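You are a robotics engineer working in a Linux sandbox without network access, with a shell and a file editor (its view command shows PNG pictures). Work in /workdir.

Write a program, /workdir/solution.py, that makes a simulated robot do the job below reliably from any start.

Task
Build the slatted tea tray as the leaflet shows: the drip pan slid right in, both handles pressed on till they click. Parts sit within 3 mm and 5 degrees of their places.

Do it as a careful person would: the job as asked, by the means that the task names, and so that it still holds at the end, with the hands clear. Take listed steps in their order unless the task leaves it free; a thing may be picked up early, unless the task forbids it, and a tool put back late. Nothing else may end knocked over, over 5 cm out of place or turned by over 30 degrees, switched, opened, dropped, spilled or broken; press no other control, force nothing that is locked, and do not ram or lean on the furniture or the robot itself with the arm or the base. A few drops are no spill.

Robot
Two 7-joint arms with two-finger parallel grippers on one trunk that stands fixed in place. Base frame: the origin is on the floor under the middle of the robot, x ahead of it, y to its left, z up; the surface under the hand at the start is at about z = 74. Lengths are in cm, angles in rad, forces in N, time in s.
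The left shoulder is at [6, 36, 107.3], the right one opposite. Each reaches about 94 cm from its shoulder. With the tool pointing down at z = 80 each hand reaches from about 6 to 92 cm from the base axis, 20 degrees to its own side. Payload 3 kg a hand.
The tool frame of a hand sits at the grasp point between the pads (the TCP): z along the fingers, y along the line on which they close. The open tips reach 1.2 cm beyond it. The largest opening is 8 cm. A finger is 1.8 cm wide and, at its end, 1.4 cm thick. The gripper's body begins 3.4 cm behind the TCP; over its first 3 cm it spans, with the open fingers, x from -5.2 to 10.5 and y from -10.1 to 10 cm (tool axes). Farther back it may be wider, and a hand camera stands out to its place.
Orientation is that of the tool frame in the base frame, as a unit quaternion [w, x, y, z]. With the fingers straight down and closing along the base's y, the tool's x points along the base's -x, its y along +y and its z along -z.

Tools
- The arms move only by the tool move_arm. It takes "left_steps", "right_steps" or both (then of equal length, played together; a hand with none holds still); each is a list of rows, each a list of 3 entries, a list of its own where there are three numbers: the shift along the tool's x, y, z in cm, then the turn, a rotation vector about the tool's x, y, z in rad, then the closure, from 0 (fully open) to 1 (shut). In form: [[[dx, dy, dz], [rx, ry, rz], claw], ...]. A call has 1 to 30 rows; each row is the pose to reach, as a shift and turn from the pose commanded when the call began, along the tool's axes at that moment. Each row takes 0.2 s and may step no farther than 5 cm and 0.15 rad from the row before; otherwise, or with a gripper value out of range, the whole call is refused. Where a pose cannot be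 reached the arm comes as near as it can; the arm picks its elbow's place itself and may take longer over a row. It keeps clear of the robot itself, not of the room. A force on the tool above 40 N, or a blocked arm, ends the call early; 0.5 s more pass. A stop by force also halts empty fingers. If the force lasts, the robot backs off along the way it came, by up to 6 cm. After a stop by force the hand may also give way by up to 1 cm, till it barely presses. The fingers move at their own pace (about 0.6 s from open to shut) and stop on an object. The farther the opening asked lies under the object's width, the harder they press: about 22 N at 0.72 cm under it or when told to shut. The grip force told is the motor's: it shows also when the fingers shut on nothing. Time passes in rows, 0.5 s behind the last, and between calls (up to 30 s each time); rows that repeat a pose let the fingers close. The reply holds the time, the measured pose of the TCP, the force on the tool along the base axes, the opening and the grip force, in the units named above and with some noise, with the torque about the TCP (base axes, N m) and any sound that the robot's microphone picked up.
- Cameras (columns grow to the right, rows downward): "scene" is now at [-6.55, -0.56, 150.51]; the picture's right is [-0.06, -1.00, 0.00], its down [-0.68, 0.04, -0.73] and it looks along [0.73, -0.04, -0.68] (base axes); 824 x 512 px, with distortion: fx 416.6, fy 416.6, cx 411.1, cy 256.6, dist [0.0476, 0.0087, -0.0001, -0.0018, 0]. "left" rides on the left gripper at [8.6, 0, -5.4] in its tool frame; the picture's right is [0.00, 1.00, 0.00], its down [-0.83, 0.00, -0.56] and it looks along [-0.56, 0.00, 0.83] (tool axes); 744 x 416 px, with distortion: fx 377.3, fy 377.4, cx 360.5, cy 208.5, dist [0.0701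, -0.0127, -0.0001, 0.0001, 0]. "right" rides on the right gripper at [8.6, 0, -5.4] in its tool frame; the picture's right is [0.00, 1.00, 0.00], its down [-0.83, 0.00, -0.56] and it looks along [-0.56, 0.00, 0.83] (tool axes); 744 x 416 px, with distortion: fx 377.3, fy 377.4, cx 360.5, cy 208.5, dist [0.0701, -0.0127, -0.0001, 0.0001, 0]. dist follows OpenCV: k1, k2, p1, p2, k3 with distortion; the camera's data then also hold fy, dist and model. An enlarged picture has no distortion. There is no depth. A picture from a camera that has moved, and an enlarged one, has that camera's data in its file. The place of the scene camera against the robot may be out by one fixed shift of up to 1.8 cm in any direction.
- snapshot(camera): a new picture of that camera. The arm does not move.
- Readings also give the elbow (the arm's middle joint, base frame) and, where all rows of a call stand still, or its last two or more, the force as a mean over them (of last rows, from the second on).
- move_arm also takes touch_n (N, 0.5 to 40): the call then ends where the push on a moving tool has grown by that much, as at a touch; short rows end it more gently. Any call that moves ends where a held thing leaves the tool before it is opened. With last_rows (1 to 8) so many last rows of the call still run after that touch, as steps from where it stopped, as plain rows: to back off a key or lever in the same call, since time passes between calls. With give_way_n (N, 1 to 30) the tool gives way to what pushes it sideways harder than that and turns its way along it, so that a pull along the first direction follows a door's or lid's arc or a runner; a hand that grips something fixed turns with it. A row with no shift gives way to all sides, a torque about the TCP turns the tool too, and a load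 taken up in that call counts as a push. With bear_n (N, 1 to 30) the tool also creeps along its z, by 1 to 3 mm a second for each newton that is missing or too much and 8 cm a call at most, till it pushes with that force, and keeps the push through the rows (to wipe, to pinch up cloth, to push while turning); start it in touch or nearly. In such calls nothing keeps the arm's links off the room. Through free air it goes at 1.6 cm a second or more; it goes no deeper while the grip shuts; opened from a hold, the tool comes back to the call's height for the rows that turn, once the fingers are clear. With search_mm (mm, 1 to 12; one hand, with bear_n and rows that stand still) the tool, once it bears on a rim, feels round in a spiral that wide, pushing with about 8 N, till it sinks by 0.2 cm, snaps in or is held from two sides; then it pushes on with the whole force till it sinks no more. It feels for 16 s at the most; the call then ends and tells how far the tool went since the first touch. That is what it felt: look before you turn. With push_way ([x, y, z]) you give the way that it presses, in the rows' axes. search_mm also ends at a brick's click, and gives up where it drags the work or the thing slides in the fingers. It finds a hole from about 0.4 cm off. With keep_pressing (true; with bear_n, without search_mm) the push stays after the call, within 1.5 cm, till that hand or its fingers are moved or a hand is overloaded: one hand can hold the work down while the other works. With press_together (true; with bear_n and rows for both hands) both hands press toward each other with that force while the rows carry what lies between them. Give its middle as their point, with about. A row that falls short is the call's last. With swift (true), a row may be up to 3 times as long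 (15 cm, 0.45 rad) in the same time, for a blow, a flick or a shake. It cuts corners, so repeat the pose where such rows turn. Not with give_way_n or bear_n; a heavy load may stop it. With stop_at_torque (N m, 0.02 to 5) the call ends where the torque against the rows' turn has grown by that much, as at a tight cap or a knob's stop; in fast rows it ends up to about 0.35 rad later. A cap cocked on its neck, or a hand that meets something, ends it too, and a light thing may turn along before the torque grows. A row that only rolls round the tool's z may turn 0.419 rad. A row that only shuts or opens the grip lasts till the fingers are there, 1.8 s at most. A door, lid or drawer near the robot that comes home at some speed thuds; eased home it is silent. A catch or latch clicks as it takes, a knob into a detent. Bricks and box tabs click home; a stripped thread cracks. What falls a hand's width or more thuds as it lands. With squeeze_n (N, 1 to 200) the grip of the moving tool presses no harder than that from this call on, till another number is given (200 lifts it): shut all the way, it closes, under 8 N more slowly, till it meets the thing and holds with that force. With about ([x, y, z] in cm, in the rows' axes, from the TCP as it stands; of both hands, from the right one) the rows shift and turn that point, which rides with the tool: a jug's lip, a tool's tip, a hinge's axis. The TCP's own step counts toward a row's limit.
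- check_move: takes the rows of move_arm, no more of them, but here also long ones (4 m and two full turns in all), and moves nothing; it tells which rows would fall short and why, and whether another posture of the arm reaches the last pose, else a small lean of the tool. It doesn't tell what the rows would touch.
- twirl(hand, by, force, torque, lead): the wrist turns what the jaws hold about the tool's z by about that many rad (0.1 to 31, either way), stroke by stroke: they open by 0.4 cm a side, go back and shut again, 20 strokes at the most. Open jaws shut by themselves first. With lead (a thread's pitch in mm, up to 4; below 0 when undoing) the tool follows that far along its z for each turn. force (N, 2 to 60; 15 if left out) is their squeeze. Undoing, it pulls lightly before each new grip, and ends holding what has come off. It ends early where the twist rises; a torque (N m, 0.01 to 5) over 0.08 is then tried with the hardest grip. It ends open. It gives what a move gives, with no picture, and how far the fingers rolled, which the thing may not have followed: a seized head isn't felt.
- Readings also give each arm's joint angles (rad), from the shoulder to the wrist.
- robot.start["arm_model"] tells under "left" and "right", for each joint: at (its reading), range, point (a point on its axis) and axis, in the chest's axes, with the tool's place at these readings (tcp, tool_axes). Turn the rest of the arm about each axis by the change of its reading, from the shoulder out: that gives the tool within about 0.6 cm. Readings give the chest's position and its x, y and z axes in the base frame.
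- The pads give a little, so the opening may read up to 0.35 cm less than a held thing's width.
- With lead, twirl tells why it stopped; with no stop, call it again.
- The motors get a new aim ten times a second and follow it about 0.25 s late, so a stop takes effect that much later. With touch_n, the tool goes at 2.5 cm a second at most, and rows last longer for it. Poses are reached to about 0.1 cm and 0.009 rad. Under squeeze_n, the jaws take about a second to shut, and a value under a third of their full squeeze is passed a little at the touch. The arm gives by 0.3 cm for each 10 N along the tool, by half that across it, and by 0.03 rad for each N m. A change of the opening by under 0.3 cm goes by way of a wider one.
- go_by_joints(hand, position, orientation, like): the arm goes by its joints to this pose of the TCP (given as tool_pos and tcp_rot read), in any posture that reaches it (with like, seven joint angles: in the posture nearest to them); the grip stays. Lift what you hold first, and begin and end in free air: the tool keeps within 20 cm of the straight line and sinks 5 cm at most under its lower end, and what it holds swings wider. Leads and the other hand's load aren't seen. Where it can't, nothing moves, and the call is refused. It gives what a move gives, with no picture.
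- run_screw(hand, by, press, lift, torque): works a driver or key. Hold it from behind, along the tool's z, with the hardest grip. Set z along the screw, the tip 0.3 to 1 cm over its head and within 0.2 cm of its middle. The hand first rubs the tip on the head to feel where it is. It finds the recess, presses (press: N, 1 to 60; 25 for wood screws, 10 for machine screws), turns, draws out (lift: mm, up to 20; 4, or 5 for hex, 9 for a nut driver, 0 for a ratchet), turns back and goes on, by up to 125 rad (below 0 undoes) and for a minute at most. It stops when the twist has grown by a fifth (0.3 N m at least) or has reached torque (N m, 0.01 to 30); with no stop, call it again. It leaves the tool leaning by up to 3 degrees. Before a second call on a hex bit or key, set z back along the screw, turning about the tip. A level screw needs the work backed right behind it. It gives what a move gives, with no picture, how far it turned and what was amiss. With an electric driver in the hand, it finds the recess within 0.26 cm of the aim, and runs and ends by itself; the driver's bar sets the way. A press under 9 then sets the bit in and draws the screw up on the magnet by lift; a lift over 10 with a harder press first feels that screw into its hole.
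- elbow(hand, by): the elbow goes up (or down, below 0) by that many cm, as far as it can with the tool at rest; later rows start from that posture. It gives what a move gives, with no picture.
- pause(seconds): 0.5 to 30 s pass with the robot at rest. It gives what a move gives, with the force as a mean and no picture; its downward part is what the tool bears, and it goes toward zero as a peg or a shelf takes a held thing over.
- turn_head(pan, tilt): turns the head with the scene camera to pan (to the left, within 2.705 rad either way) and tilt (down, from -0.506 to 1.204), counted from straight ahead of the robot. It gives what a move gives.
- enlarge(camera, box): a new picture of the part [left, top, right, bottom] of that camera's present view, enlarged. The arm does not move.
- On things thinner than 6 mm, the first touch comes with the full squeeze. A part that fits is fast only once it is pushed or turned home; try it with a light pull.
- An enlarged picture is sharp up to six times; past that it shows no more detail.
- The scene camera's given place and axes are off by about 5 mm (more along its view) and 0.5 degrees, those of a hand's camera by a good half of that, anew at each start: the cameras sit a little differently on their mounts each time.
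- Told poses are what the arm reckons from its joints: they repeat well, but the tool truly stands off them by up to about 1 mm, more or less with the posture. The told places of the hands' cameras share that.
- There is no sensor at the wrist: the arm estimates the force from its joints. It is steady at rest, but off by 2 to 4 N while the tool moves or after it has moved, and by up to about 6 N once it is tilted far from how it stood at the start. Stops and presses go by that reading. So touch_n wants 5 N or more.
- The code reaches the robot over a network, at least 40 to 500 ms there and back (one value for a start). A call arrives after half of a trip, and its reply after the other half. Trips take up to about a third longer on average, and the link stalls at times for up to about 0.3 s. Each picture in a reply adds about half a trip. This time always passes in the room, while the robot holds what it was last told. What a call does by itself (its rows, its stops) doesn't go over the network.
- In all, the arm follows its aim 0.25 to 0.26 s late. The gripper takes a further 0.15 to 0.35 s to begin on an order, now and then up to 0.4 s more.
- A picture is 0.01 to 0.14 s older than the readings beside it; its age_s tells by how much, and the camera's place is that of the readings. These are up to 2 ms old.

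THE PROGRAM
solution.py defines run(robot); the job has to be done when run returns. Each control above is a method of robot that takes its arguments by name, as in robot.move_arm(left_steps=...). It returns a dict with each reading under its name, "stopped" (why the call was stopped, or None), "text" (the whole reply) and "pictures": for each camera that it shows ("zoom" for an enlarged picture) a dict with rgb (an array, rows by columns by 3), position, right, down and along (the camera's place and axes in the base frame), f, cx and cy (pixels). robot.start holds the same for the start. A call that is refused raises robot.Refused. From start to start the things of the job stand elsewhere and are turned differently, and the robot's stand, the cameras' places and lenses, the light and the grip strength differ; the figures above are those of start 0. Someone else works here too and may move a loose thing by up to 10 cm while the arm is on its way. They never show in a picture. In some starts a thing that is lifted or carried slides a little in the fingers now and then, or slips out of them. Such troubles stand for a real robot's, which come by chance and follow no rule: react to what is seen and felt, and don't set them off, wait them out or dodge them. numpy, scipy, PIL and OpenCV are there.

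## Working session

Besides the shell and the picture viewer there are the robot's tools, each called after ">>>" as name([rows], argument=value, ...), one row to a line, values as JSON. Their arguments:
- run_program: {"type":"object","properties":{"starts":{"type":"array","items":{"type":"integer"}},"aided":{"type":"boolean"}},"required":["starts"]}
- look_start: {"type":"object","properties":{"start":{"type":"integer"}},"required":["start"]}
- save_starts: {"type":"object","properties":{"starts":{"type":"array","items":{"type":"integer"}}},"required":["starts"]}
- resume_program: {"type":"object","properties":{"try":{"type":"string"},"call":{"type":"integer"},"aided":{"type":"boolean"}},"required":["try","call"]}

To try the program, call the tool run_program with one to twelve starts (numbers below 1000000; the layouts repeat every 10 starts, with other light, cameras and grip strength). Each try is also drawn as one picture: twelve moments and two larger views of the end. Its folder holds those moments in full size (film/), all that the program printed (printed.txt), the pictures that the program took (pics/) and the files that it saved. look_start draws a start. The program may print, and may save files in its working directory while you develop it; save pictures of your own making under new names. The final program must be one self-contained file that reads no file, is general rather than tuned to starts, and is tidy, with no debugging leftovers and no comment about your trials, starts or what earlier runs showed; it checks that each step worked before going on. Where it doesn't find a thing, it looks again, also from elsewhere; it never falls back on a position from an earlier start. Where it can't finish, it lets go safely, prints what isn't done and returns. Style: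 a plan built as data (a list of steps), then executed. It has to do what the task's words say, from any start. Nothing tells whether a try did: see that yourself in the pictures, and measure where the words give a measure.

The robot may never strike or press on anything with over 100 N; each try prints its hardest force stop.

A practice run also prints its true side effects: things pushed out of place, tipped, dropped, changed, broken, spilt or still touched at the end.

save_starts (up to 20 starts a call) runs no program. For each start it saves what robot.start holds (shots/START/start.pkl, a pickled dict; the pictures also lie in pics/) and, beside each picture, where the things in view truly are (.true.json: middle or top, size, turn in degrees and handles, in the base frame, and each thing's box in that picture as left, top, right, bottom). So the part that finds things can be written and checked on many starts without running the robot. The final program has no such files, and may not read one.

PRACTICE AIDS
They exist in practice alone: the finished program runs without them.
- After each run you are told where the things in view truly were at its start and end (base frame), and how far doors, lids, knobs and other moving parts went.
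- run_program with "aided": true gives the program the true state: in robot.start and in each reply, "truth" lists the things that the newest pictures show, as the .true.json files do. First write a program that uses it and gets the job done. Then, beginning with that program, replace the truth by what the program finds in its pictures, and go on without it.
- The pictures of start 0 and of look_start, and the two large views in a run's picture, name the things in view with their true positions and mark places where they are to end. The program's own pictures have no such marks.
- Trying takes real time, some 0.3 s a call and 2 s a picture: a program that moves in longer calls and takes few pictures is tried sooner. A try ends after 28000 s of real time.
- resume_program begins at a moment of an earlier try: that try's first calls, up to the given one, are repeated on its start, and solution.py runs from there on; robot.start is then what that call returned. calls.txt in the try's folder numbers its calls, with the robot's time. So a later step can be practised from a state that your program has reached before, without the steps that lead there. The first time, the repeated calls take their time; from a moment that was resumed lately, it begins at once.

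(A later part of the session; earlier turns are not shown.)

```bash
cd /workdir && ls && wc -l src/*.py dev/*.py && cat dev/build.sh && cat dev/x_drop.py && cat dev/tail.py
```

```text
__pycache__
dev
old
pics
runs
shots
solution.py
src
start0
   243 src/a_geometry.py
   447 src/b_vision.py
   193 src/c_arms.py
   235 src/d_table.py
   613 src/e_job.py
    55 dev/base0.py
    23 dev/col.py
     8 dev/crop.py
    79 dev/fit0.py
     7 dev/lay.py
    21 dev/lay2.py
    41 dev/m1.py
    24 dev/m2.py
    43 dev/m3.py
    29 dev/ov.py
    10 dev/raw.py
    14 dev/res.py
    15 dev/show.py
     4 dev/sub.py
    12 dev/t2.py
    10 dev/t_cal.py
    18 dev/t_edge.py
    13 dev/t_held.py
    13 dev/t_hook.py
    45 dev/t_plan.py
    38 dev/t_survey.py
    18 dev/t_turn.py
    61 dev/tail.py
    16 dev/x_drop.py
    35 dev/x_exp.py
     3 dev/x_handles.py
    26 dev/x_slat.py
  2412 total
#!/bin/bash
cd /workdir; cat src/*.py > solution.py; [ "$1" = final ] || cat dev/tail.py $1 >> solution.py; python3 -m py_compile solution.py && wc -l solution.py
# open the fingers part of the way through the first carry of each step
import random as _rd
_cv=Job.convey; _dropped=set()
def _cv2(s,arm,part,grip,goal):
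    step=s.pending[0]
    if sys._getframe(1).f_code.co_name=='bring' and step.name not in _dropped:
        _dropped.add(step.name); play=arm.play
        def cut(poses,**o):
            del arm.play; rng=_rd.Random(step.name+str(s.link.robot.start['right_tool_pos']))
            near=[k for k,p in enumerate(poses) if apart(p,s.frame.pose)<rng.choice([9,12,16,16])] or [len(poses)//2]
            k=rng.choice(near if rng.random()<.8 and part.kind!='pan' else range(3,len(poses))); arm.play(poses[:k+1]); print('DROP',part.kind,numbers(inv(s.frame.pose)@arm.pose)[[0,1,2,5]].round(0)); arm.open(4.0)
            raise Trouble('the part slipped out of the fingers')
        arm.play=cut
    return _cv(s,arm,part,grip,goal)
Job.convey=_cv2
import sys


# ======== dev recorder (not part of the final program)
import pickle as _pk, time as _tm, traceback as _tb
_LOG=open('log.txt','w'); _REC=[]; _N=[0]
np.set_printoptions(precision=2,suppress=True,linewidth=250)
_print=print
_T0=_tm.time()
def _say(*a): _LOG.write(' '.join(str(b) for b in a)+'\n'); _LOG.flush()
def print(*a): _say('##',_N[0],*a); _REC.append(('print',_N[0],[str(b) for b in a]))
class _Rob:
    def __init__(s,r): s.r=r; s.start=r.start; s.Refused=r.Refused
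    def __getattr__(s,name):
        def f(**k):
            _N[0]+=1
            try: rep=getattr(s.r,name)(**k)
            except s.Refused as e: _say(_N[0],name,'REFUSED',e); raise
            _REC.append(('call',_N[0],name,k,{a:({c:{x:y for x,y in p.items() if x!='rgb'} for c,p in b.items()} if a=='pictures' else b) for a,b in rep.items()}))
            h='left' if 'left_steps' in k or k.get('hand')=='left' else 'right'
            if name in('snapshot','enlarge'): _say(_N[0],name,k['camera'])
            else:
                T=rigid(*rep[h+'_tool_pos']);T[:3,:3]=Rotation.from_quat(np.roll(rep[h+'_tcp_rot'],-1)).as_matrix()
                extra=[l for l in rep['text'].split('\n') if l and not l.startswith(('left_','right_','time_s','chest','head','truth','right joints allow','left joints allow'))]
                _say(_N[0],h[0],name[:4],len(k.get(h+'_steps',[])),{a:b for a,b in k.items() if not a.endswith('steps') and a not in('hand','position','orientation','like')} or '',numbers(T@TOOL),'w',rep[h+'_gripper_width'],'F',rep[h+'_force'],'t',rep['time_s'],rep['stopped'] or '',*[e[:200] for e in extra if e!=rep['stopped']])
            return rep
        return f
_View=View.__init__
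def _vi(s,*a,**k): _View(s,*a,**k); s.n=_N[0]
View.__init__=_vi
_lk=likeness
def likeness(view,shape,pose,blockers=()):
    r=_lk(view,shape,pose,blockers); kind=[k if not r else (k,r) for k,v in SHAPES.items() for r in (0,*ROLLS[k]) if Part(k,None,r).shape is shape][0]
    _REC.append(('fit',view.n,kind,pose.copy(),view.pose.copy(),list(blockers),list(view.fingers),view.white,(r.edges,r.outline,r.ends,r.count)))
    if view.fingers and not _Q[0]: _say('   fit',view.n,kind,numbers(pose),np.array([r.edges,r.outline,r.ends]),r.count)
    return r
_Q=[0]; _fh=fit_held
def fit_held(v,sh,p):
    _Q[0]=1; r=_fh(v,sh,p); _Q[0]=0; likeness(v,sh,r[0]); return r
_gb=Job.get_bearings
def _gb2(s): _gb(s); _say('   bearings level %.2f'%s.level,'mount',numbers(s.right.mount),numbers(s.left.mount),'shift',np.array(s.scene_shift),'frame',numbers(s.frame.pose))
Job.get_bearings=_gb2
_sv=Job.survey
def _sv2(s):
    _sv(s); _say('   survey real %d cpu %d frame'%(_tm.time()-_T0,_tm.process_time()),numbers(s.frame.pose)[[0,1,5]],*[p.kind[:6]+(str(p.roll) if p.roll else '')+str(numbers(p.pose)[[0,1,5]].round().astype(int).tolist()).replace(' ','') for p in s.table.loose])
    _REC.append(('state',_N[0],dict(level=s.level,shift=s.scene_shift,mount=s.right.mount,frame=s.frame.pose,done=len(s.done),whites=[a.white for a in s.arms])))
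Job.survey=_sv2
_run=run
def run(robot):
    try: _run(_Rob(robot))
    except BaseException as e:
        _say(_tb.format_exc()); _print('EXC',repr(e)[:300],'at call',_N[0])
    finally:
        _pk.dump(_REC,open('rec.pkl','wb'))
        for r in _REC:
            if r[0]=='print' and not str(r[2][0]).startswith('moving'): _print(r[1],*r[2])
_as=any_side_up
def any_side_up(v,part,b=()):
    _Q[0]=1; n=len(_REC); r=_as(v,part,b); _Q[0]=0
    sc={}
    for f in _REC[n:]: sc[f[2]]=max(sc.get(f[2],0),float(f[8][0]+f[8][1]))
    likeness(v,r[0].shape,r[0].pose,b); _say('   sides',{k if isinstance(k,str) else k[1]:round(x,2) for k,x in sc.items()}); return r
```

```bash
cd /workdir && cat src/a_geometry.py
```

```text
"""Build the slatted tea tray: drip pan, bearers, dark slats, pale slats, handles.

Lengths are in cm and angles in degrees. A pose is a 4 x 4 matrix; a part's own axes have their
origin under its middle, x along its length and z up.
"""
import collections
import contextlib
import copy
import functools
import itertools
from dataclasses import dataclass

import cv2
import numpy as np
from scipy import ndimage, optimize, spatial
from scipy.spatial.transform import Rotation

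inv = np.linalg.inv
X, Y, Z, ROLL, PITCH, YAW = range(6)


# ---------------------------------------------------------------- poses

def rigid(x=0.0, y=0.0, z=0.0, roll=0.0, pitch=0.0, yaw=0.0):
    pose = np.eye(4)
    pose[:3, :3] = Rotation.from_euler("xyz", (roll, pitch, yaw), degrees=True).as_matrix()
    pose[:3, 3] = x, y, z
    return pose


def stack_of(values):
    """Many poses at once, from rows of six numbers."""
    poses = np.tile(np.eye(4), (len(values), 1, 1))
    poses[:, :3, :3] = Rotation.from_euler("xyz", values[:, ROLL:], degrees=True).as_matrix()
    poses[:, :3, 3] = values[:, :ROLL]
    return poses


def numbers(pose):
    """The six numbers from which rigid() makes this pose."""
    return np.r_[pose[:3, 3], Rotation.from_matrix(pose[:3, :3]).as_euler("xyz", degrees=True)]


def carry(pose, points):
    """The points as a pose, or as each of a stack of poses, places them."""
    return np.asarray(points, float) @ np.swapaxes(pose[..., :3, :3], -1, -2) + pose[..., None, :3, 3]


def raised(pose, height):
    return rigid(z=height) @ pose


def at_height(pose, height):
    return raised(pose, height - pose[Z, 3])


def heading(pose):
    return np.degrees(np.arctan2(pose[..., 1, 0], pose[..., 0, 0]))


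def wrap(angle):
    return (angle + 180.0) % 360.0 - 180.0


def apart(a, b):
    """Level distance between two poses."""
    return np.linalg.norm(a[..., :2, 3] - b[..., :2, 3], axis=-1)


def turn_between(a, b):
    return np.abs(wrap(heading(a) - heading(b)))


def tilted(point, **angles):
    """A turn about the given point."""
    return rigid(*point) @ rigid(**angles) @ inv(rigid(*point))


def box(x0, x1, y0, y1, z0, z1):
    return np.sort([[x0, y0, z0], [x1, y1, z1]], axis=0)


def around(blocks):
    return np.array([blocks[:, 0].min(0), blocks[:, 1].max(0)])


def corners(block):
    return np.array(list(itertools.product(*block.T)))


def underside(block, spacing):
    """Points that cover the bottom of a box."""
    x, y = (np.linspace(a, b, int((b - a) / spacing) + 2) for a, b in block.T[:2])
    return np.array([(a, b, block[0, Z]) for a in x for b in y])


def hull(points):
    return cv2.convexHull(np.ascontiguousarray(points[:, :2], np.float32))[:, 0]


def passages(boxes, points, ways):
    """At what share of its way the line from each point enters and leaves each box."""
    ways = np.where(np.abs(ways) < 1e-9, 1e-9, ways)[:, None]
    a, b = (boxes[:, 0] - points[:, None]) / ways, (boxes[:, 1] - points[:, None]) / ways
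    return np.minimum(a, b).max(2), np.maximum(a, b).min(2)


def crosses(boxes, points, eye, start=0.0):
    """Which of the sight lines from points to eye meet one of the boxes, beyond the share start."""
    enter, leave = passages(boxes, points, eye - points)
    return ((enter < leave) & (leave > start) & (enter < 1.0)).any(1)


# ---------------------------------------------------------------- the parts of the kit

class Shape:
    """A part as a union of boxes, with points along its edges for fitting it to pictures.

    wood: boxes in the part's colour; turned: round posts in that colour, of which only the foot is fitted;
    tin: boxes of which only the top rim is fitted; extra: pieces that only take up room.
    """

    def __init__(self, colour, wood, turned=(), tin=(), extra=(), bevel=0.04, spacing=0.25):
        self.colour, self.period = colour, 360.0 if tin else 180.0
        self.coloured = np.array([*wood, *turned], float)
        self.boxes = np.array([*wood, *turned, *tin, *extra], float)
        self.bounds, self.body = around(self.boxes), around(self.boxes[:len(self.boxes) - len(extra)])
        self.opaque = np.array([*wood, *turned, *(block * (1.0, 1.0, 0.05) for block in tin)], float)
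        self.upright = np.eye(4)
        edges = [self._edges(block, bevel, spacing) for block in wood]
        edges += [self._foot(block, spacing) for block in turned] + [self._rim(block, spacing) for block in tin]
        self.points, self.along, self.outward = (np.concatenate(e) for e in zip(*edges))

    @functools.cache
    def rolled(self, roll):
        """The shape as it lies after a roll about its length; its upright tells where the part's own axes went."""
        low, high = np.sort(carry(rigid(roll=roll), self.bounds), axis=0)
        other, pose = copy.copy(self), rigid(0.0, -(low[Y] + high[Y]) / 2, -low[Z], roll)
        for name in ("boxes", "coloured", "opaque", "bounds", "body"):
            setattr(other, name, np.sort(carry(pose, getattr(self, name)), axis=-2))
        other.along, other.outward = self.along @ pose[:3, :3].T, self.outward @ pose[:3, :3].T
        other.points, other.upright = carry(pose, self.points), pose
        other.period = 360.0 if roll == 90 and len(self.boxes) > 1 else 180.0
        return other

    def _edges(self, block, bevel, spacing):
        points, along, outward = [], [], []
        for axis in range(3):
            a, b = np.eye(3)[(axis + 1) % 3], np.eye(3)[(axis + 2) % 3]
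            count = max(1, int((block[1, axis] - block[0, axis]) / spacing))
            share = np.outer((np.arange(count) + 0.5) / count, np.eye(3)[axis])
            sides = np.array([a + b, a - b, b - a, -a - b])
            for corner in (0 * a, a, b, a + b):
                line = block[0] + (share + corner) * (block[1] - block[0])
                probes = (line[:, None] + 0.02 * sides)[:, :, None]
                solid = ((probes > self.boxes[:, 0]) & (probes < self.boxes[:, 1])).all(3).any(2)
                edge = solid.sum(1) % 2 == 1
                out = -(solid[edge] @ sides) / np.sqrt(2)
                points.append(line[edge] - 0.41 * bevel * out * (solid[edge].sum(1) == 1)[:, None])
                along.append(np.tile(np.eye(3)[axis], (edge.sum(), 1)))
                outward.append(out)
        return np.concatenate(points), np.concatenate(along), np.concatenate(outward)

    @staticmethod
    def _foot(block, spacing):
        radius = np.ptp(block[:, X]) / 2
        angles = np.arange(0.0, 2 * np.pi, spacing / radius / 2)
        out, along = (np.c_[np.cos(a), np.sin(a), 0 * a] for a in (angles, angles + np.pi / 2))
        return (*block.mean(0)[:2], block[0, Z]) + radius * out, along, (out - (0, 0, 1)) / np.sqrt(2)

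    @staticmethod
    def _rim(block, spacing):
        (x0, y0, _), (x1, y1, top) = block
        ends = [((x, y0 + 1), (x, y1 - 1)) for x in (x0, x1)] + [((x0 + 1, y1), (x1 - 1, y1))]
        lines = [np.linspace(a, b, int(np.hypot(*np.subtract(b, a)) / spacing / 2)) for a, b in ends]
        flat = np.concatenate(lines)
        along = np.concatenate([np.tile(np.eye(3)[k], (len(line), 1)) for k, line in zip((1, 1, 0), lines)])
        return np.c_[flat, np.full(len(flat), top)], along, np.tile([0.0, 0.0, 1.0], (len(flat), 1))


WALL_TOP, DOWEL_TOP, FLOOR_TOP, POCKET_FLOOR = 5.2, 6.2, 0.5, 2.6
BEARER_Y, DOWEL_X, DOWEL_Y = 4.2, 9.85, 2.5
BEARER_HEIGHT, NOTCH_FLOOR, SLAT_HEIGHT, HANDLE_HEIGHT = 1.75, 1.0, 1.6, 3.0
NOTCH_X = [2.8 * (k - 2.5) for k in range(6)]


def frame_shape():
    wood = [box(-10.65, 10.65, -8, 8, 0, FLOOR_TOP), box(-9.05, 9.05, 6.8, 8, FLOOR_TOP, WALL_TOP),
            box(-9.05, 9.05, -8, -6.8, 2.55, WALL_TOP)]
    for s in (-1, 1):
        wood += [box(9.75 * s, 10.65 * s, -8, 8, FLOOR_TOP, WALL_TOP),
                 box(9.05 * s, 9.75 * s, -8, 8, FLOOR_TOP, 2.55),
                 box(8.0 * s, 9.05 * s, -8, 6.8, FLOOR_TOP, 2.55)]
        wood += [box(9.05 * s, 9.75 * s, y0, y1, 2.55, WALL_TOP)
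                 for y0, y1 in ((-8, -4.91), (-3.49, 3.49), (4.91, 8))]
    dowels = [box(x - 0.33, x + 0.33, y - 0.33, y + 0.33, WALL_TOP, DOWEL_TOP)
              for x in (-DOWEL_X, DOWEL_X) for y in (-DOWEL_Y, DOWEL_Y)]
    return Shape("frame", wood, extra=dowels, spacing=0.35)


def bearer_shape():
    ends = [-9.69] + [x + s * 0.71 for x in NOTCH_X for s in (-1, 1)] + [9.69]
    teeth = [box(a, b, -0.65, 0.65, NOTCH_FLOOR, BEARER_HEIGHT) for a, b in zip(ends[::2], ends[1::2])]
    return Shape("pale", [box(-9.69, 9.69, -0.65, 0.65, 0, NOTCH_FLOOR)] + teeth, spacing=0.2)


SLAT = [box(-6.7, 6.7, -0.65, 0.65, 0, SLAT_HEIGHT)]
SHAPES = {
    "frame": frame_shape(),
    "pan": Shape("pale", [box(-8.6, 8.6, -0.6, 0.6, 0, 2.6)], tin=[box(-7.86, 7.86, 0.6, 15.2, 0, 1.8)],
                 extra=[box(-0.85, 0.85, -2.6, -0.6, 0.45, 2.15)]),
    "bearer": bearer_shape(),
    "dark slat": Shape("dark", SLAT, spacing=0.15),
    "pale slat": Shape("pale", SLAT, spacing=0.15),
    "handle": Shape("pale", [box(-3.8, 3.8, -0.7, 0.7, 1.8, HANDLE_HEIGHT)],
                    turned=[box(x - 0.7, x + 0.7, -0.7, 0.7, 0, 1.8) for x in (-DOWEL_Y, DOWEL_Y)],
                    bevel=0.2, spacing=0.12),
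}
ROLLS = {"frame": (), "pan": (), "bearer": (90, 180), "dark slat": (90,), "pale slat": (90,), "handle": (90, 180)}


@dataclass(eq=False)
class Part:
    kind: str
    pose: np.ndarray
    roll: int = 0       # 90 if it lies on its side, 180 if on its back

    @property
    def shape(self):
        return SHAPES[self.kind].rolled(self.roll) if self.roll else SHAPES[self.kind]

    def at(self, pose):
        return Part(self.kind, pose, self.roll)

    def solid(self):
        return self.pose, self.shape.boxes

    def overlaps(self, other):
        return cv2.intersectConvexConvex(self.outline(), other.outline())[0] > 0

    def outline(self, margin=0.0):
        """The corners of its footprint on the table."""
        return hull(carry(self.pose, corners(self.shape.bounds + margin * np.array([[-1.0], [1.0]]))))
```

```bash
cd /workdir && cat src/b_vision.py
```

```text
# ---------------------------------------------------------------- seeing

HUES = {"pale": (39, 70), "frame": (-10, 38), "dark": (-15, 20)}


def ramp(value, low, high):
    return np.clip((value - low) / (high - low), 0.0, 1.0)


class View:
    """One picture, with its camera's pose and maps of where it shows each kind of wood."""

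    def __init__(self, picture, mount=np.eye(4), shift=np.zeros(3), white=None, fingers=()):
        self.told = np.eye(4)
        axes = np.stack([picture["right"], picture["down"], picture["along"]], axis=1)
        self.told[:3, :3], self.told[:3, 3] = Rotation.from_matrix(axes).as_matrix(), picture["position"]
        self.pose, self.fingers = rigid(*shift) @ self.told @ mount, fingers
        self.focal, self.centre = picture["f"], np.array([picture["cx"], picture["cy"]])
        self.lens = picture.get("dist", (0.0, 0.0))
        self.size = np.array(picture["rgb"].shape[1::-1])
        rgb = picture["rgb"].astype(np.float32)
        self.light = cv2.GaussianBlur(np.log(rgb + 12), (0, 0), 0.8)
        smooth = np.log(cv2.GaussianBlur(rgb, (0, 0), 0.9) + 14)
        self.tint = np.dstack([smooth[..., 0] - smooth[..., 1], smooth[..., 1] - smooth[..., 2]])
        self.white = self._table_tint() if white is None else white
        a, b = (self.tint - self.white).transpose(2, 0, 1)
        self.vivid, hue = np.hypot(a, b), np.degrees(np.arctan2(b, a))
        self.wood = {name: (ramp(self.vivid, 0.11, 0.22) * ramp(hue, low - 4, low + 4)
                            * ramp(hue, high + 4, high - 4)).astype(np.float32)
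                     for name, (low, high) in HUES.items()}

    def _table_tint(self):
        """The table top is grey, so its tint is the camera's colour cast."""
        x, y = np.mgrid[57:92:1.0, -45:20:1.0]
        spots = self.pixels(np.c_[x.ravel(), y.ravel(), np.full(x.size, 74.0)])
        u, v = spots[self.shows(spots)].astype(int).T
        tints = self.tint[v, u]
        greyer = tints[tints.sum(1) <= np.percentile(tints.sum(1), 70)]
        return np.median(greyer, axis=0)

    def project(self, points):
        """Pixels of points that are given in the camera's axes."""
        flat = points[:, :2] / np.maximum(points[:, 2:], 0.5)
        square = np.minimum((flat ** 2).sum(1, keepdims=True), 2.5)
        return flat * (1 + self.lens[0] * square + self.lens[1] * square ** 2) * self.focal + self.centre

    def pixels(self, points):
        return self.project(carry(inv(self.pose), points))

    def shows(self, pixels, margin=3):
        return ((pixels > margin) & (pixels < self.size - 1 - margin)).all(1)

    @staticmethod
    def read(image, pixels):
        pixels = pixels.astype(np.float32)
        return cv2.remap(image, pixels[..., 0], pixels[..., 1], cv2.INTER_LINEAR,
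                         borderMode=cv2.BORDER_REPLICATE)

    def silhouette(self, part, grow=0):
        """Where the picture would show the part's wood."""
        mask = np.zeros(self.size[::-1], np.uint8)
        for block in part.shape.coloured:
            spots = self.pixels(carry(part.pose, corners(block)))
            cv2.fillConvexPoly(mask, cv2.convexHull(np.round(spots).astype(np.int32)), 1)
        return cv2.dilate(mask, np.ones((2 * grow + 1,) * 2, np.uint8))


class Edges:
    """The edge points of a shape that a view shows, and what the picture holds across each."""

    def __init__(self, view, shape, in_camera, blockers):
        eye = inv(in_camera)[:3, 3]
        points = carry(in_camera, shape.points)
        seen = np.flatnonzero(view.shows(view.project(points)) & (points[:, 2] > 1.0))
        lifted = shape.points[seen] + 0.12 * shape.outward[seen]
        clear = ~crosses(shape.boxes, lifted, eye)
        for pose, boxes in [*blockers, *view.fingers]:
            into = inv(pose) @ view.pose @ in_camera
            clear &= ~crosses(boxes, carry(into, lifted), carry(into, [eye])[0])
        self.view, self.colour, seen = view, shape.colour, seen[clear]
        self.points, along = shape.points[seen], shape.along[seen]
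        self.pixels = self.at(in_camera)
        step = view.project(carry(in_camera, self.points + 0.01 * along)) - self.pixels
        self.tangent = step / (np.linalg.norm(step, axis=1, keepdims=True) + 1e-9)
        self.normal = self.tangent @ [[0.0, 1.0], [-1.0, 0.0]]
        self.cm_per_pixel = points[seen, 2] / view.focal
        across = np.cross(along, self.points - eye)
        across /= np.linalg.norm(across, axis=1, keepdims=True) + 1e-9
        shift = view.project(carry(in_camera, self.points + 0.01 * across)) - self.pixels
        across *= np.sign((shift * self.normal).sum(1))[:, None]
        before, after = (crosses(shape.coloured, self.points + s * across, eye, -9.0) for s in (-0.15, 0.15))
        self.side = after.astype(float) - before

    def __len__(self):
        return len(self.points)

    def at(self, in_camera):
        return self.view.project(carry(in_camera, self.points))

    def offsets(self, in_camera):
        """How far across its edge each point lies, in pixels, with the shape at another pose."""
        return ((self.at(in_camera) - self.pixels) * self.normal).sum(1)

    def _lines(self, image, steps):
        line = self.pixels[:, None] + self.normal[:, None] * steps[:, None]
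        return sum(self.view.read(image, line + s * self.tangent[:, None]) for s in (-1.5, 0.0, 1.5)) / 3

    def contrast(self, reach):
        """Edge strength across each point at half-pixel steps, from -reach to reach."""
        line = self._lines(self.view.light, np.arange(-2 * reach - 1, 2 * reach + 2) / 2)
        change = line[:, 2:] - line[:, :-2]
        grey = change.mean(2)
        return np.sqrt(grey ** 2 + 4 * ((change - grey[..., None]) ** 2).sum(2))

    def border(self, reach, width=2):
        """How well the wood's colour ends across each point of the outline, at the same steps."""
        line = self._lines(self.view.wood[self.colour], np.arange(-2 * (reach + width), 2 * (reach + width) + 1) / 2)
        return (line[:, 4 * width:] - line[:, :-4 * width]) * self.side[:, None]

    def nearest(self, reach):
        """The offset of the likeliest picture edge within reach of each point, and its weight."""
        strength = self.contrast(reach + 1)
        steps = np.arange(-2 * reach - 1, 2 * reach + 2) / 2
        left, mid, right = strength[:, :-2], strength[:, 1:-1], strength[:, 2:]
        peaks = (mid >= left) & (mid > right)
        best = np.argmax(peaks * mid * np.exp(-0.5 * (steps / reach) ** 2), axis=1)
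        left, mid, right, found = (a[np.arange(len(best)), best] for a in (left, mid, right, peaks))
        offset = steps[best] + 0.25 * (left - right) / np.minimum(left - 2 * mid + right, -1e-6)
        return offset * found, found * ramp(mid, 0.015, 0.08)


def nudge(axis, amount):
    return rigid(*(amount * np.eye(6)[axis]))


def search(view, shape, pose, spans, blockers=()):
    """The pose, within spans {axis: size} of the given one, whose edges suit the picture best."""
    axes, sizes = list(spans), np.array(list(spans.values()), float)
    grid = np.array(list(itertools.product(np.linspace(-1, 1, 9), repeat=len(axes))))
    for _ in range(4):
        in_camera = inv(view.pose) @ pose
        edges = Edges(view, shape, in_camera, blockers)
        if len(edges) < 12:
            break
        slopes = np.array([edges.offsets(in_camera @ nudge(a, s / 20)) * 20 for a, s in zip(axes, sizes)])
        pitch = np.percentile(np.abs(slopes).sum(0), 70) / 4
        reach = int(min(np.abs(slopes).sum(0).max(), 110)) + 2
        merit = 0.6 * ramp(edges.contrast(reach), 0.015, 0.09) + edges.border(reach, int(max(2, pitch / 2)))
        merit = ndimage.gaussian_filter1d(ndimage.maximum_filter1d(merit, int(pitch) + 1), 0.6 * pitch + 0.5)
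        index = np.clip(np.round(2 * (grid @ slopes + reach)).astype(int), 0, 4 * reach)
        best = grid[np.argmax(merit[np.arange(len(edges)), index].mean(1) - 0.004 * (grid ** 2).sum(1))]
        pose = pose @ rigid(*(np.eye(6)[axes].T @ (best * sizes)))
        if pitch < 2.0:
            break
        sizes = sizes / 2.5
    return pose


def adjust(views, shape, in_camera, spreads, blockers=(), reaches=(4, 3, 2, 2), guess=0.0):
    """Fit numbers v, each expected within its spread of 0, so that in_camera(view, v) suits the views."""
    spreads = np.asarray(spreads, float)
    values = np.zeros(len(spreads)) + guess
    for reach in reaches:
        slopes, misses, weights, scales = [], [], [], []
        for view in views:
            edges = Edges(view, shape, in_camera(view, values), blockers)
            if len(edges) < 12:
                continue
            offset, weight = edges.nearest(reach)
            rows = [edges.offsets(in_camera(view, values + 0.02 * s)) / 0.02 for s in np.diag(spreads)]
            slopes.append(np.array(rows).T)
            misses.append(offset)
            weights.append(weight * 25 / max(weight.sum(), 50))
            scales.append(np.hypot(0.6, 0.012 / edges.cm_per_pixel))
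        if not slopes:
            break
        slope, miss, weight, scale = (np.concatenate(a) for a in (slopes, misses, weights, scales))
        change = np.zeros(len(spreads))
        for _ in range(4):
            trust = weight / (scale ** 2 + (miss - slope @ change) ** 2 * 2 / reach)
            change = np.linalg.solve((slope.T * trust) @ slope + np.eye(len(spreads)),
                                     (slope.T * trust) @ miss - values / spreads)
        values = values + change * spreads
    return values


def refine(view, shape, pose, spreads, blockers=(), reaches=(4, 3, 2, 2)):
    """The pose fitted to the picture's edges along the axes in spreads {axis: expected error}."""
    basis = np.eye(6)[list(spreads)].T
    values = adjust([view], shape, lambda v, x: inv(v.pose) @ pose @ rigid(*(basis @ x)),
                    list(spreads.values()), blockers, reaches)
    return pose @ rigid(*(basis @ values))


@dataclass
class Likeness:
    """How well a picture bears a pose out; each share runs from 0 to 1."""
    edges: float = 0.0
    outline: float = 0.0
    ends: float = 0.0
    count: int = 0

    @property
    def fit(self):
        return (self.edges + self.outline) / 2

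    @property
    def score(self):
        return (self.edges + self.outline + self.ends) / 3


def likeness(view, shape, pose, blockers=()):
    edges = Edges(view, shape, inv(view.pose) @ pose, blockers)
    if len(edges) < 12:
        return Likeness()
    offset, weight = edges.nearest(3)
    close = weight * (np.abs(offset) < np.hypot(1.2, 0.05 / edges.cm_per_pixel))
    border, rim = edges.border(0, 3)[:, 0], edges.side != 0
    tip = shape.coloured[:, 1, X].max() - 0.12
    ends = [border[rim & (s * edges.points[:, X] > tip)] for s in (-1, 1)]
    ends = [end.mean() for end in ends if len(end) > 2]
    outline = border[rim].mean() if rim.any() else 0.0
    return Likeness(close.mean(), outline, min(ends, default=outline), len(edges))


def fit_lying(view, part, within, blockers=(), turn=8.0, rise=0.0):
    """A part fitted to a picture as it lies level, near where it is taken to be; rise is the doubt in its height."""
    upward = {Z: rise} if rise else {}
    pose = search(view, part.shape, part.pose, {X: within, Y: within, YAW: turn, **upward}, blockers)
    pose = refine(view, part.shape, pose, {X: 0.5, Y: 0.5, YAW: 3.0, **upward}, blockers)
    return part.at(pose), likeness(view, part.shape, pose, blockers)


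def fit_held(view, shape, pose):
    """A part fitted to a picture as it sits in the fingers, in which it may have slid, and how well it suits."""
    spreads = {X: 0.2, Y: 0.1, Z: 0.12, ROLL: 0.3, PITCH: 0.6, YAW: 0.3}
    best, merit = pose, 0.0
    for x, z, pitch in itertools.product((0.0, -0.7, 0.7), (0.0, -0.7), (0.0, -6.0, 6.0)):
        toll = 0.05 * np.count_nonzero((x, z, pitch))
        if merit < 0.95 - toll:
            fit = refine(view, shape, pose @ tilted((0, 0, 1.2), pitch=pitch) @ rigid(x=x, z=z), spreads,
                         reaches=(14, 9, 5, 3, 2))
            best, merit = max((best, merit), (fit, likeness(view, shape, fit).edges - toll), key=lambda pair: pair[1])
    return best, merit


def calibrate(views, frame):
    """How a hand camera truly sits, and where the frame stands, from views of the frame from several sides."""
    marks, spreads = corners(frame.shape.body), np.array([0.4] * 6 + [0.6, 0.6, 1.0])
    seen = [view.pixels(carry(fit_lying(view, frame, 2.0, turn=3.0, rise=1.0)[0].pose, marks)) for view in views]

    def placed(v):
        return frame.pose @ rigid(v[6], v[7], yaw=v[8])

    def in_camera(view, v):
        return inv(view.told @ rigid(*v[:6])) @ placed(v)

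    def misses(v):
        pixels = [view.project(carry(in_camera(view, v), marks)) for view in views]
        return np.r_[v / spreads, np.subtract(pixels, seen).ravel() / 6]

    guess = optimize.least_squares(misses, np.zeros(9), loss="soft_l1").x
    values = adjust(views, frame.shape, in_camera, spreads, reaches=(8, 6, 4, 3, 2, 2), guess=guess)
    return rigid(*values[:6]), frame.at(placed(values))


class Ground:
    """The table seen from straight above, as maps over a grid of the base's x and y."""
    STEP, LOW, HIGH = 0.25, np.array([46.0, -66.0]), np.array([104.0, 46.0])

    def __init__(self, view, level):
        self.view, self.level = view, level
        self.x, self.y = np.mgrid[self.LOW[0]:self.HIGH[0]:self.STEP, self.LOW[1]:self.HIGH[1]:self.STEP]

    def flat(self, image, height=0.0):
        """A map of an image of the view, for what lies at that height over the table."""
        spots = self.view.pixels(np.c_[self.x.ravel(), self.y.ravel(), np.full(self.x.size, self.level + height)])
        return self.view.read(image, spots.reshape(*self.x.shape, 2)) * self.view.shows(spots).reshape(self.x.shape)

    def cells(self, outline):
        mask = np.zeros(self.x.shape, np.uint8)
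        cv2.fillConvexPoly(mask, np.round((outline - self.LOW) / self.STEP).astype(np.int32)[:, ::-1], 1)
        return mask > 0

    def under(self, cells, points):
        """What a map holds under each point."""
        index = np.round((points[..., :2] - self.LOW) / self.STEP).astype(int)
        return cells[index[..., 0].clip(0, cells.shape[0] - 1), index[..., 1].clip(0, cells.shape[1] - 1)]

    def top_and_leaflet(self, parts):
        """The table top, which is plain grey, and the bright card that stands on it."""
        grey = self.flat(self.view.light.mean(2))
        plain = (self.flat(cv2.GaussianBlur(self.view.vivid, (0, 0), 1.0)) < 0.11) & (grey > 0)
        grey -= np.median(grey[plain])
        trend = np.stack([np.ones_like(grey), self.x, self.y], axis=-1)
        covered = np.any([self.cells(part.outline(4.0)) for part in parts if "slat" not in part.kind], axis=0)
        for _ in range(2):
            patch = ndimage.binary_opening(plain & (np.abs(grey) < 0.2), iterations=2)
            patch &= largest(patch | covered)
            grey = grey - trend @ np.linalg.lstsq(trend[patch], grey[patch], rcond=None)[0]
        top = self.cells(hull(np.c_[self.x[patch], self.y[patch]]))
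        card = ndimage.binary_opening((grey > 0.19) & ndimage.binary_erosion(top, iterations=8) & ~covered, iterations=2)
        return top, self.cells(hull(np.c_[self.x[card], self.y[card]])) if card.sum() > 400 else card

    def _stamp(self, shape, pose, height):
        """Weights for a map: positive where the shape would show, negative beside it and off its ends."""
        half, eye = int((np.abs(shape.coloured[..., :2]).max() * 1.25 + 4) / self.STEP), self.view.pose[:3, 3]
        inside = np.zeros((2 * half + 1,) * 2, np.uint8)
        for k in np.argsort(-np.linalg.norm(carry(pose, shape.boxes.mean(1)) - eye, axis=1)):
            rays = carry(pose, corners(shape.boxes[k])) - eye
            spots = (eye + rays * (self.level + height - eye[Z]) / rays[:, 2:] - pose[:3, 3])[:, 1::-1]
            spots = np.round(spots / self.STEP + half).astype(np.int32)
            cv2.fillConvexPoly(inside, cv2.convexHull(spots), int(k < len(shape.coloured)))
        gap = cv2.distanceTransform(1 - inside, cv2.DIST_L2, 3) * self.STEP
        along = np.abs(np.tensordot(pose[:2, 0], np.mgrid[-half:half + 1, -half:half + 1] * self.STEP, 1))
        ring, ends = (gap > 0.5) & (gap < 1.2), along > shape.coloured[..., X].max() + 0.4
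        zones = (1.0, inside), (-0.5, ring & ~ends), (-0.5, ring & ends)
        return sum(weight * zone / max(zone.sum(), 1) for weight, zone in zones).astype(np.float32)

    def matches(self, image, shape, count, near):
        """Poses at which the image shows the shape as it would look near that place, best first."""
        height = shape.coloured[..., Z].mean()
        filled, yaws = self.flat(image, height), np.arange(0.0, shape.period, 6.0)
        stamps = (self._stamp(shape, rigid(*near, self.level, yaw=yaw), height) for yaw in yaws)
        merits = [cv2.filter2D(filled, -1, stamp, borderType=cv2.BORDER_CONSTANT) for stamp in stamps]
        merit, turn = np.max(merits, axis=0), np.argmax(merits, axis=0)
        peaks = np.argwhere((merit == ndimage.maximum_filter(merit, 11)) & (merit > 0.42))
        peaks = sorted(map(tuple, peaks), key=lambda cell: -merit[cell])[:count]
        return [rigid(self.x[cell], self.y[cell], self.level, yaw=yaws[turn[cell]]) for cell in peaks]


def largest(mask):
    labels, _ = ndimage.label(mask)
    return mask & (labels == np.argmax(np.bincount(labels.ravel(), mask.ravel())))


def either_way(view, part, within, blockers=(), rise=0.0):
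    """Fit a part that is not symmetric both ways round, and keep the way that suits better."""
    fits = [fit_lying(view, part.at(part.pose @ rigid(yaw=yaw)), within, blockers, rise=rise) for yaw in (0, 180)]
    return max(fits, key=lambda fit: fit[1].score)


def any_side_up(view, part, blockers=()):
    """Fit a part on whichever of its faces it lies."""
    fits = [fit_lying(view, part, 1.0, blockers, turn=5.0)]
    if ROLLS[part.kind]:
        fits += [either_way(view, Part(part.kind, part.pose, roll), 2.0, blockers) for roll in (0, *ROLLS[part.kind])]
    return max(fits, key=lambda fit: fit[1].fit + 0.05 * (fit[0].roll == part.roll) - 0.05 * (fit[0].roll == 180))


def guess_frame(ground):
    """Rough poses of the frame, each good to within a half turn."""
    image, shape = ground.view.wood["frame"], SHAPES["frame"]
    places = [pose[:2, 3] for pose in ground.matches(image, shape, 1, (78.0, -12.0))]
    return [pose for place in places for pose in ground.matches(image, shape, 2, place)]


def slot_side(views, frame):
    """The frame, or the frame turned by half: as the views show the table through its slot, or not."""
    ways, vote = [frame, Part("frame", frame.pose @ rigid(yaw=180))], 0.0
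    for view in views:
        shown = [view.silhouette(way).astype(float) for way in ways]
        vote += ((shown[0] - shown[1]) * (view.wood["frame"] - 0.5)).sum()
    return ways[int(vote < 0)]


def find_loose(ground, wanted, known, near=(72.0, -10.0)):
    """The parts in wanted {kind: count} that lie on the table, apart from those known."""
    view, blockers, found = ground.view, [part.solid() for part in known], []
    taken = sum((view.silhouette(part, 1) for part in known), np.zeros(view.size[::-1])) > 0
    wanted, long = wanted.copy(), sorted(wanted.keys() - {"handle"})
    # A handle looks much like the end of a slat, so the long parts are accounted for first.
    for kinds, roll in itertools.product((long, ["handle"]), (0, 90, 180)):
        models = [Part(kind, None, roll) for kind in kinds if wanted[kind] and roll in (0, *ROLLS[kind])]
        fits = [(either_way if model.shape.period > 180 else fit_lying)(view, model.at(pose), 1.2, blockers)
                for model in models
                for pose in ground.matches(view.wood[model.shape.colour] * ~taken, model.shape,
                                           2 * wanted[model.kind] + 4, near)]
        for part, like in sorted(fits, key=lambda fit: -fit[1].score):
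            own = view.silhouette(part) > 0
            clear = part.kind == "pan" or not any(part.overlaps(other) for other in known)
            if wanted[part.kind] and clear and like.score > 0.55 and taken[own].mean() < 0.4:
                found.append(part)
                wanted[part.kind] -= 1
                taken |= own
    return found


class Clues:
    """What a view tells of where there is wood of a colour that the known parts do not account for."""
    STEP = 3

    def __init__(self, view, colour, known, level):
        self.view = view
        v, u = np.mgrid[0:view.size[1]:self.STEP, 0:view.size[0]:self.STEP]
        rays = np.c_[(np.c_[u.ravel(), v.ravel()] - view.centre) / view.focal, np.ones(u.size)]
        depth = (level - view.pose[Z, 3]) / np.minimum(rays @ view.pose[Z, :3], -1e-3)
        alike = np.zeros(u.size, bool)
        solids = [(part.pose, part.shape.opaque,
                   len(part.shape.coloured) * ((part.shape.colour == "pale") == (colour == "pale"))) for part in known]
        solids += [(pose, boxes + [[-0.4], [0.4]], 0) for pose, boxes in view.fingers]
        for pose, boxes, count_alike in solids:
            camera = inv(pose) @ view.pose
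            enter, leave = passages(boxes, camera[None, :3, 3], rays @ camera[:3, :3].T)
            enter = np.where((enter < leave) & (enter > 0), enter, np.inf)
            alike = np.where(enter.min(1) < depth, enter.argmin(1) < count_alike, alike)
            depth = np.minimum(depth, enter.min(1))
        pixels = view.project(rays)
        wood = view.read(view.wood[colour], pixels.reshape(*u.shape, 2))
        worth = np.where(ndimage.binary_dilation(alike.reshape(u.shape), iterations=2), 0.3, 1.0)
        self.merits = (worth * wood - 1.2 * (1 - wood)) * view.shows(pixels, 5).reshape(u.shape)
        self.depth = depth.reshape(u.shape)

    def at(self, points):
        """Up to 1 where the view shows such wood, below 0 where it shows none, and 0 where the point is hidden."""
        seen = carry(inv(self.view.pose), points)
        cells = (seen[..., :2] / np.maximum(seen[..., 2:], 0.5) * self.view.focal + self.view.centre) / self.STEP
        u, v = np.moveaxis(np.round(cells).astype(int).clip(0, np.array(self.depth.shape[::-1]) - 1), -1, 0)
        return self.merits[v, u] * (seen[..., Z] < self.depth[v, u])


def find_stray(clues, kind, spots):
    """The part, lying at any slant near the spots, that accounts best for the clues; and how well it does."""
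    def merit(points):
        return np.mean([clue.at(points) for clue in clues], axis=0)

    seeds, dice, found = spots[merit(spots) > 0.4], np.random.default_rng(0), [(None, 0.0)]
    for roll in (0, *ROLLS[kind]) if kind == "handle" else (0,):
        if len(seeds) < 10:
            break
        shape = Part(kind, None, roll).shape
        middle = around(shape.coloured).mean(0)
        points = np.concatenate([underside(block, 0.9) + (0, 0, z) for block in shape.coloured + [[0.15], [-0.15]]
                                 for z in (0.0, np.ptp(block[:, Z]))]) - middle
        points = points[dice.permutation(len(points))[:90]]
        a, b = dice.choice(seeds, (2, 3000))
        x, y, z = (b - a).T
        values = np.c_[(a + b) / 2, 0 * x, -np.degrees(np.arctan2(z, np.hypot(x, y))), np.degrees(np.arctan2(y, x))]
        for spread in 0.88 ** np.arange(25):
            merits = merit(carry(stack_of(values), points)).mean(1)
            best = values[np.argsort(-merits)[:25]]
            steps = dice.normal(size=(600, 6)) * spread * (1.2, 1.2, 0.6, 0.0, 6.0, 8.0)
            values = np.r_[best, best.repeat(24, axis=0) + steps]
        found.append((Part(kind, rigid(*best[0]) @ rigid(*-middle), roll), merits.max()))
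    return max(found, key=lambda pair: pair[1])
```

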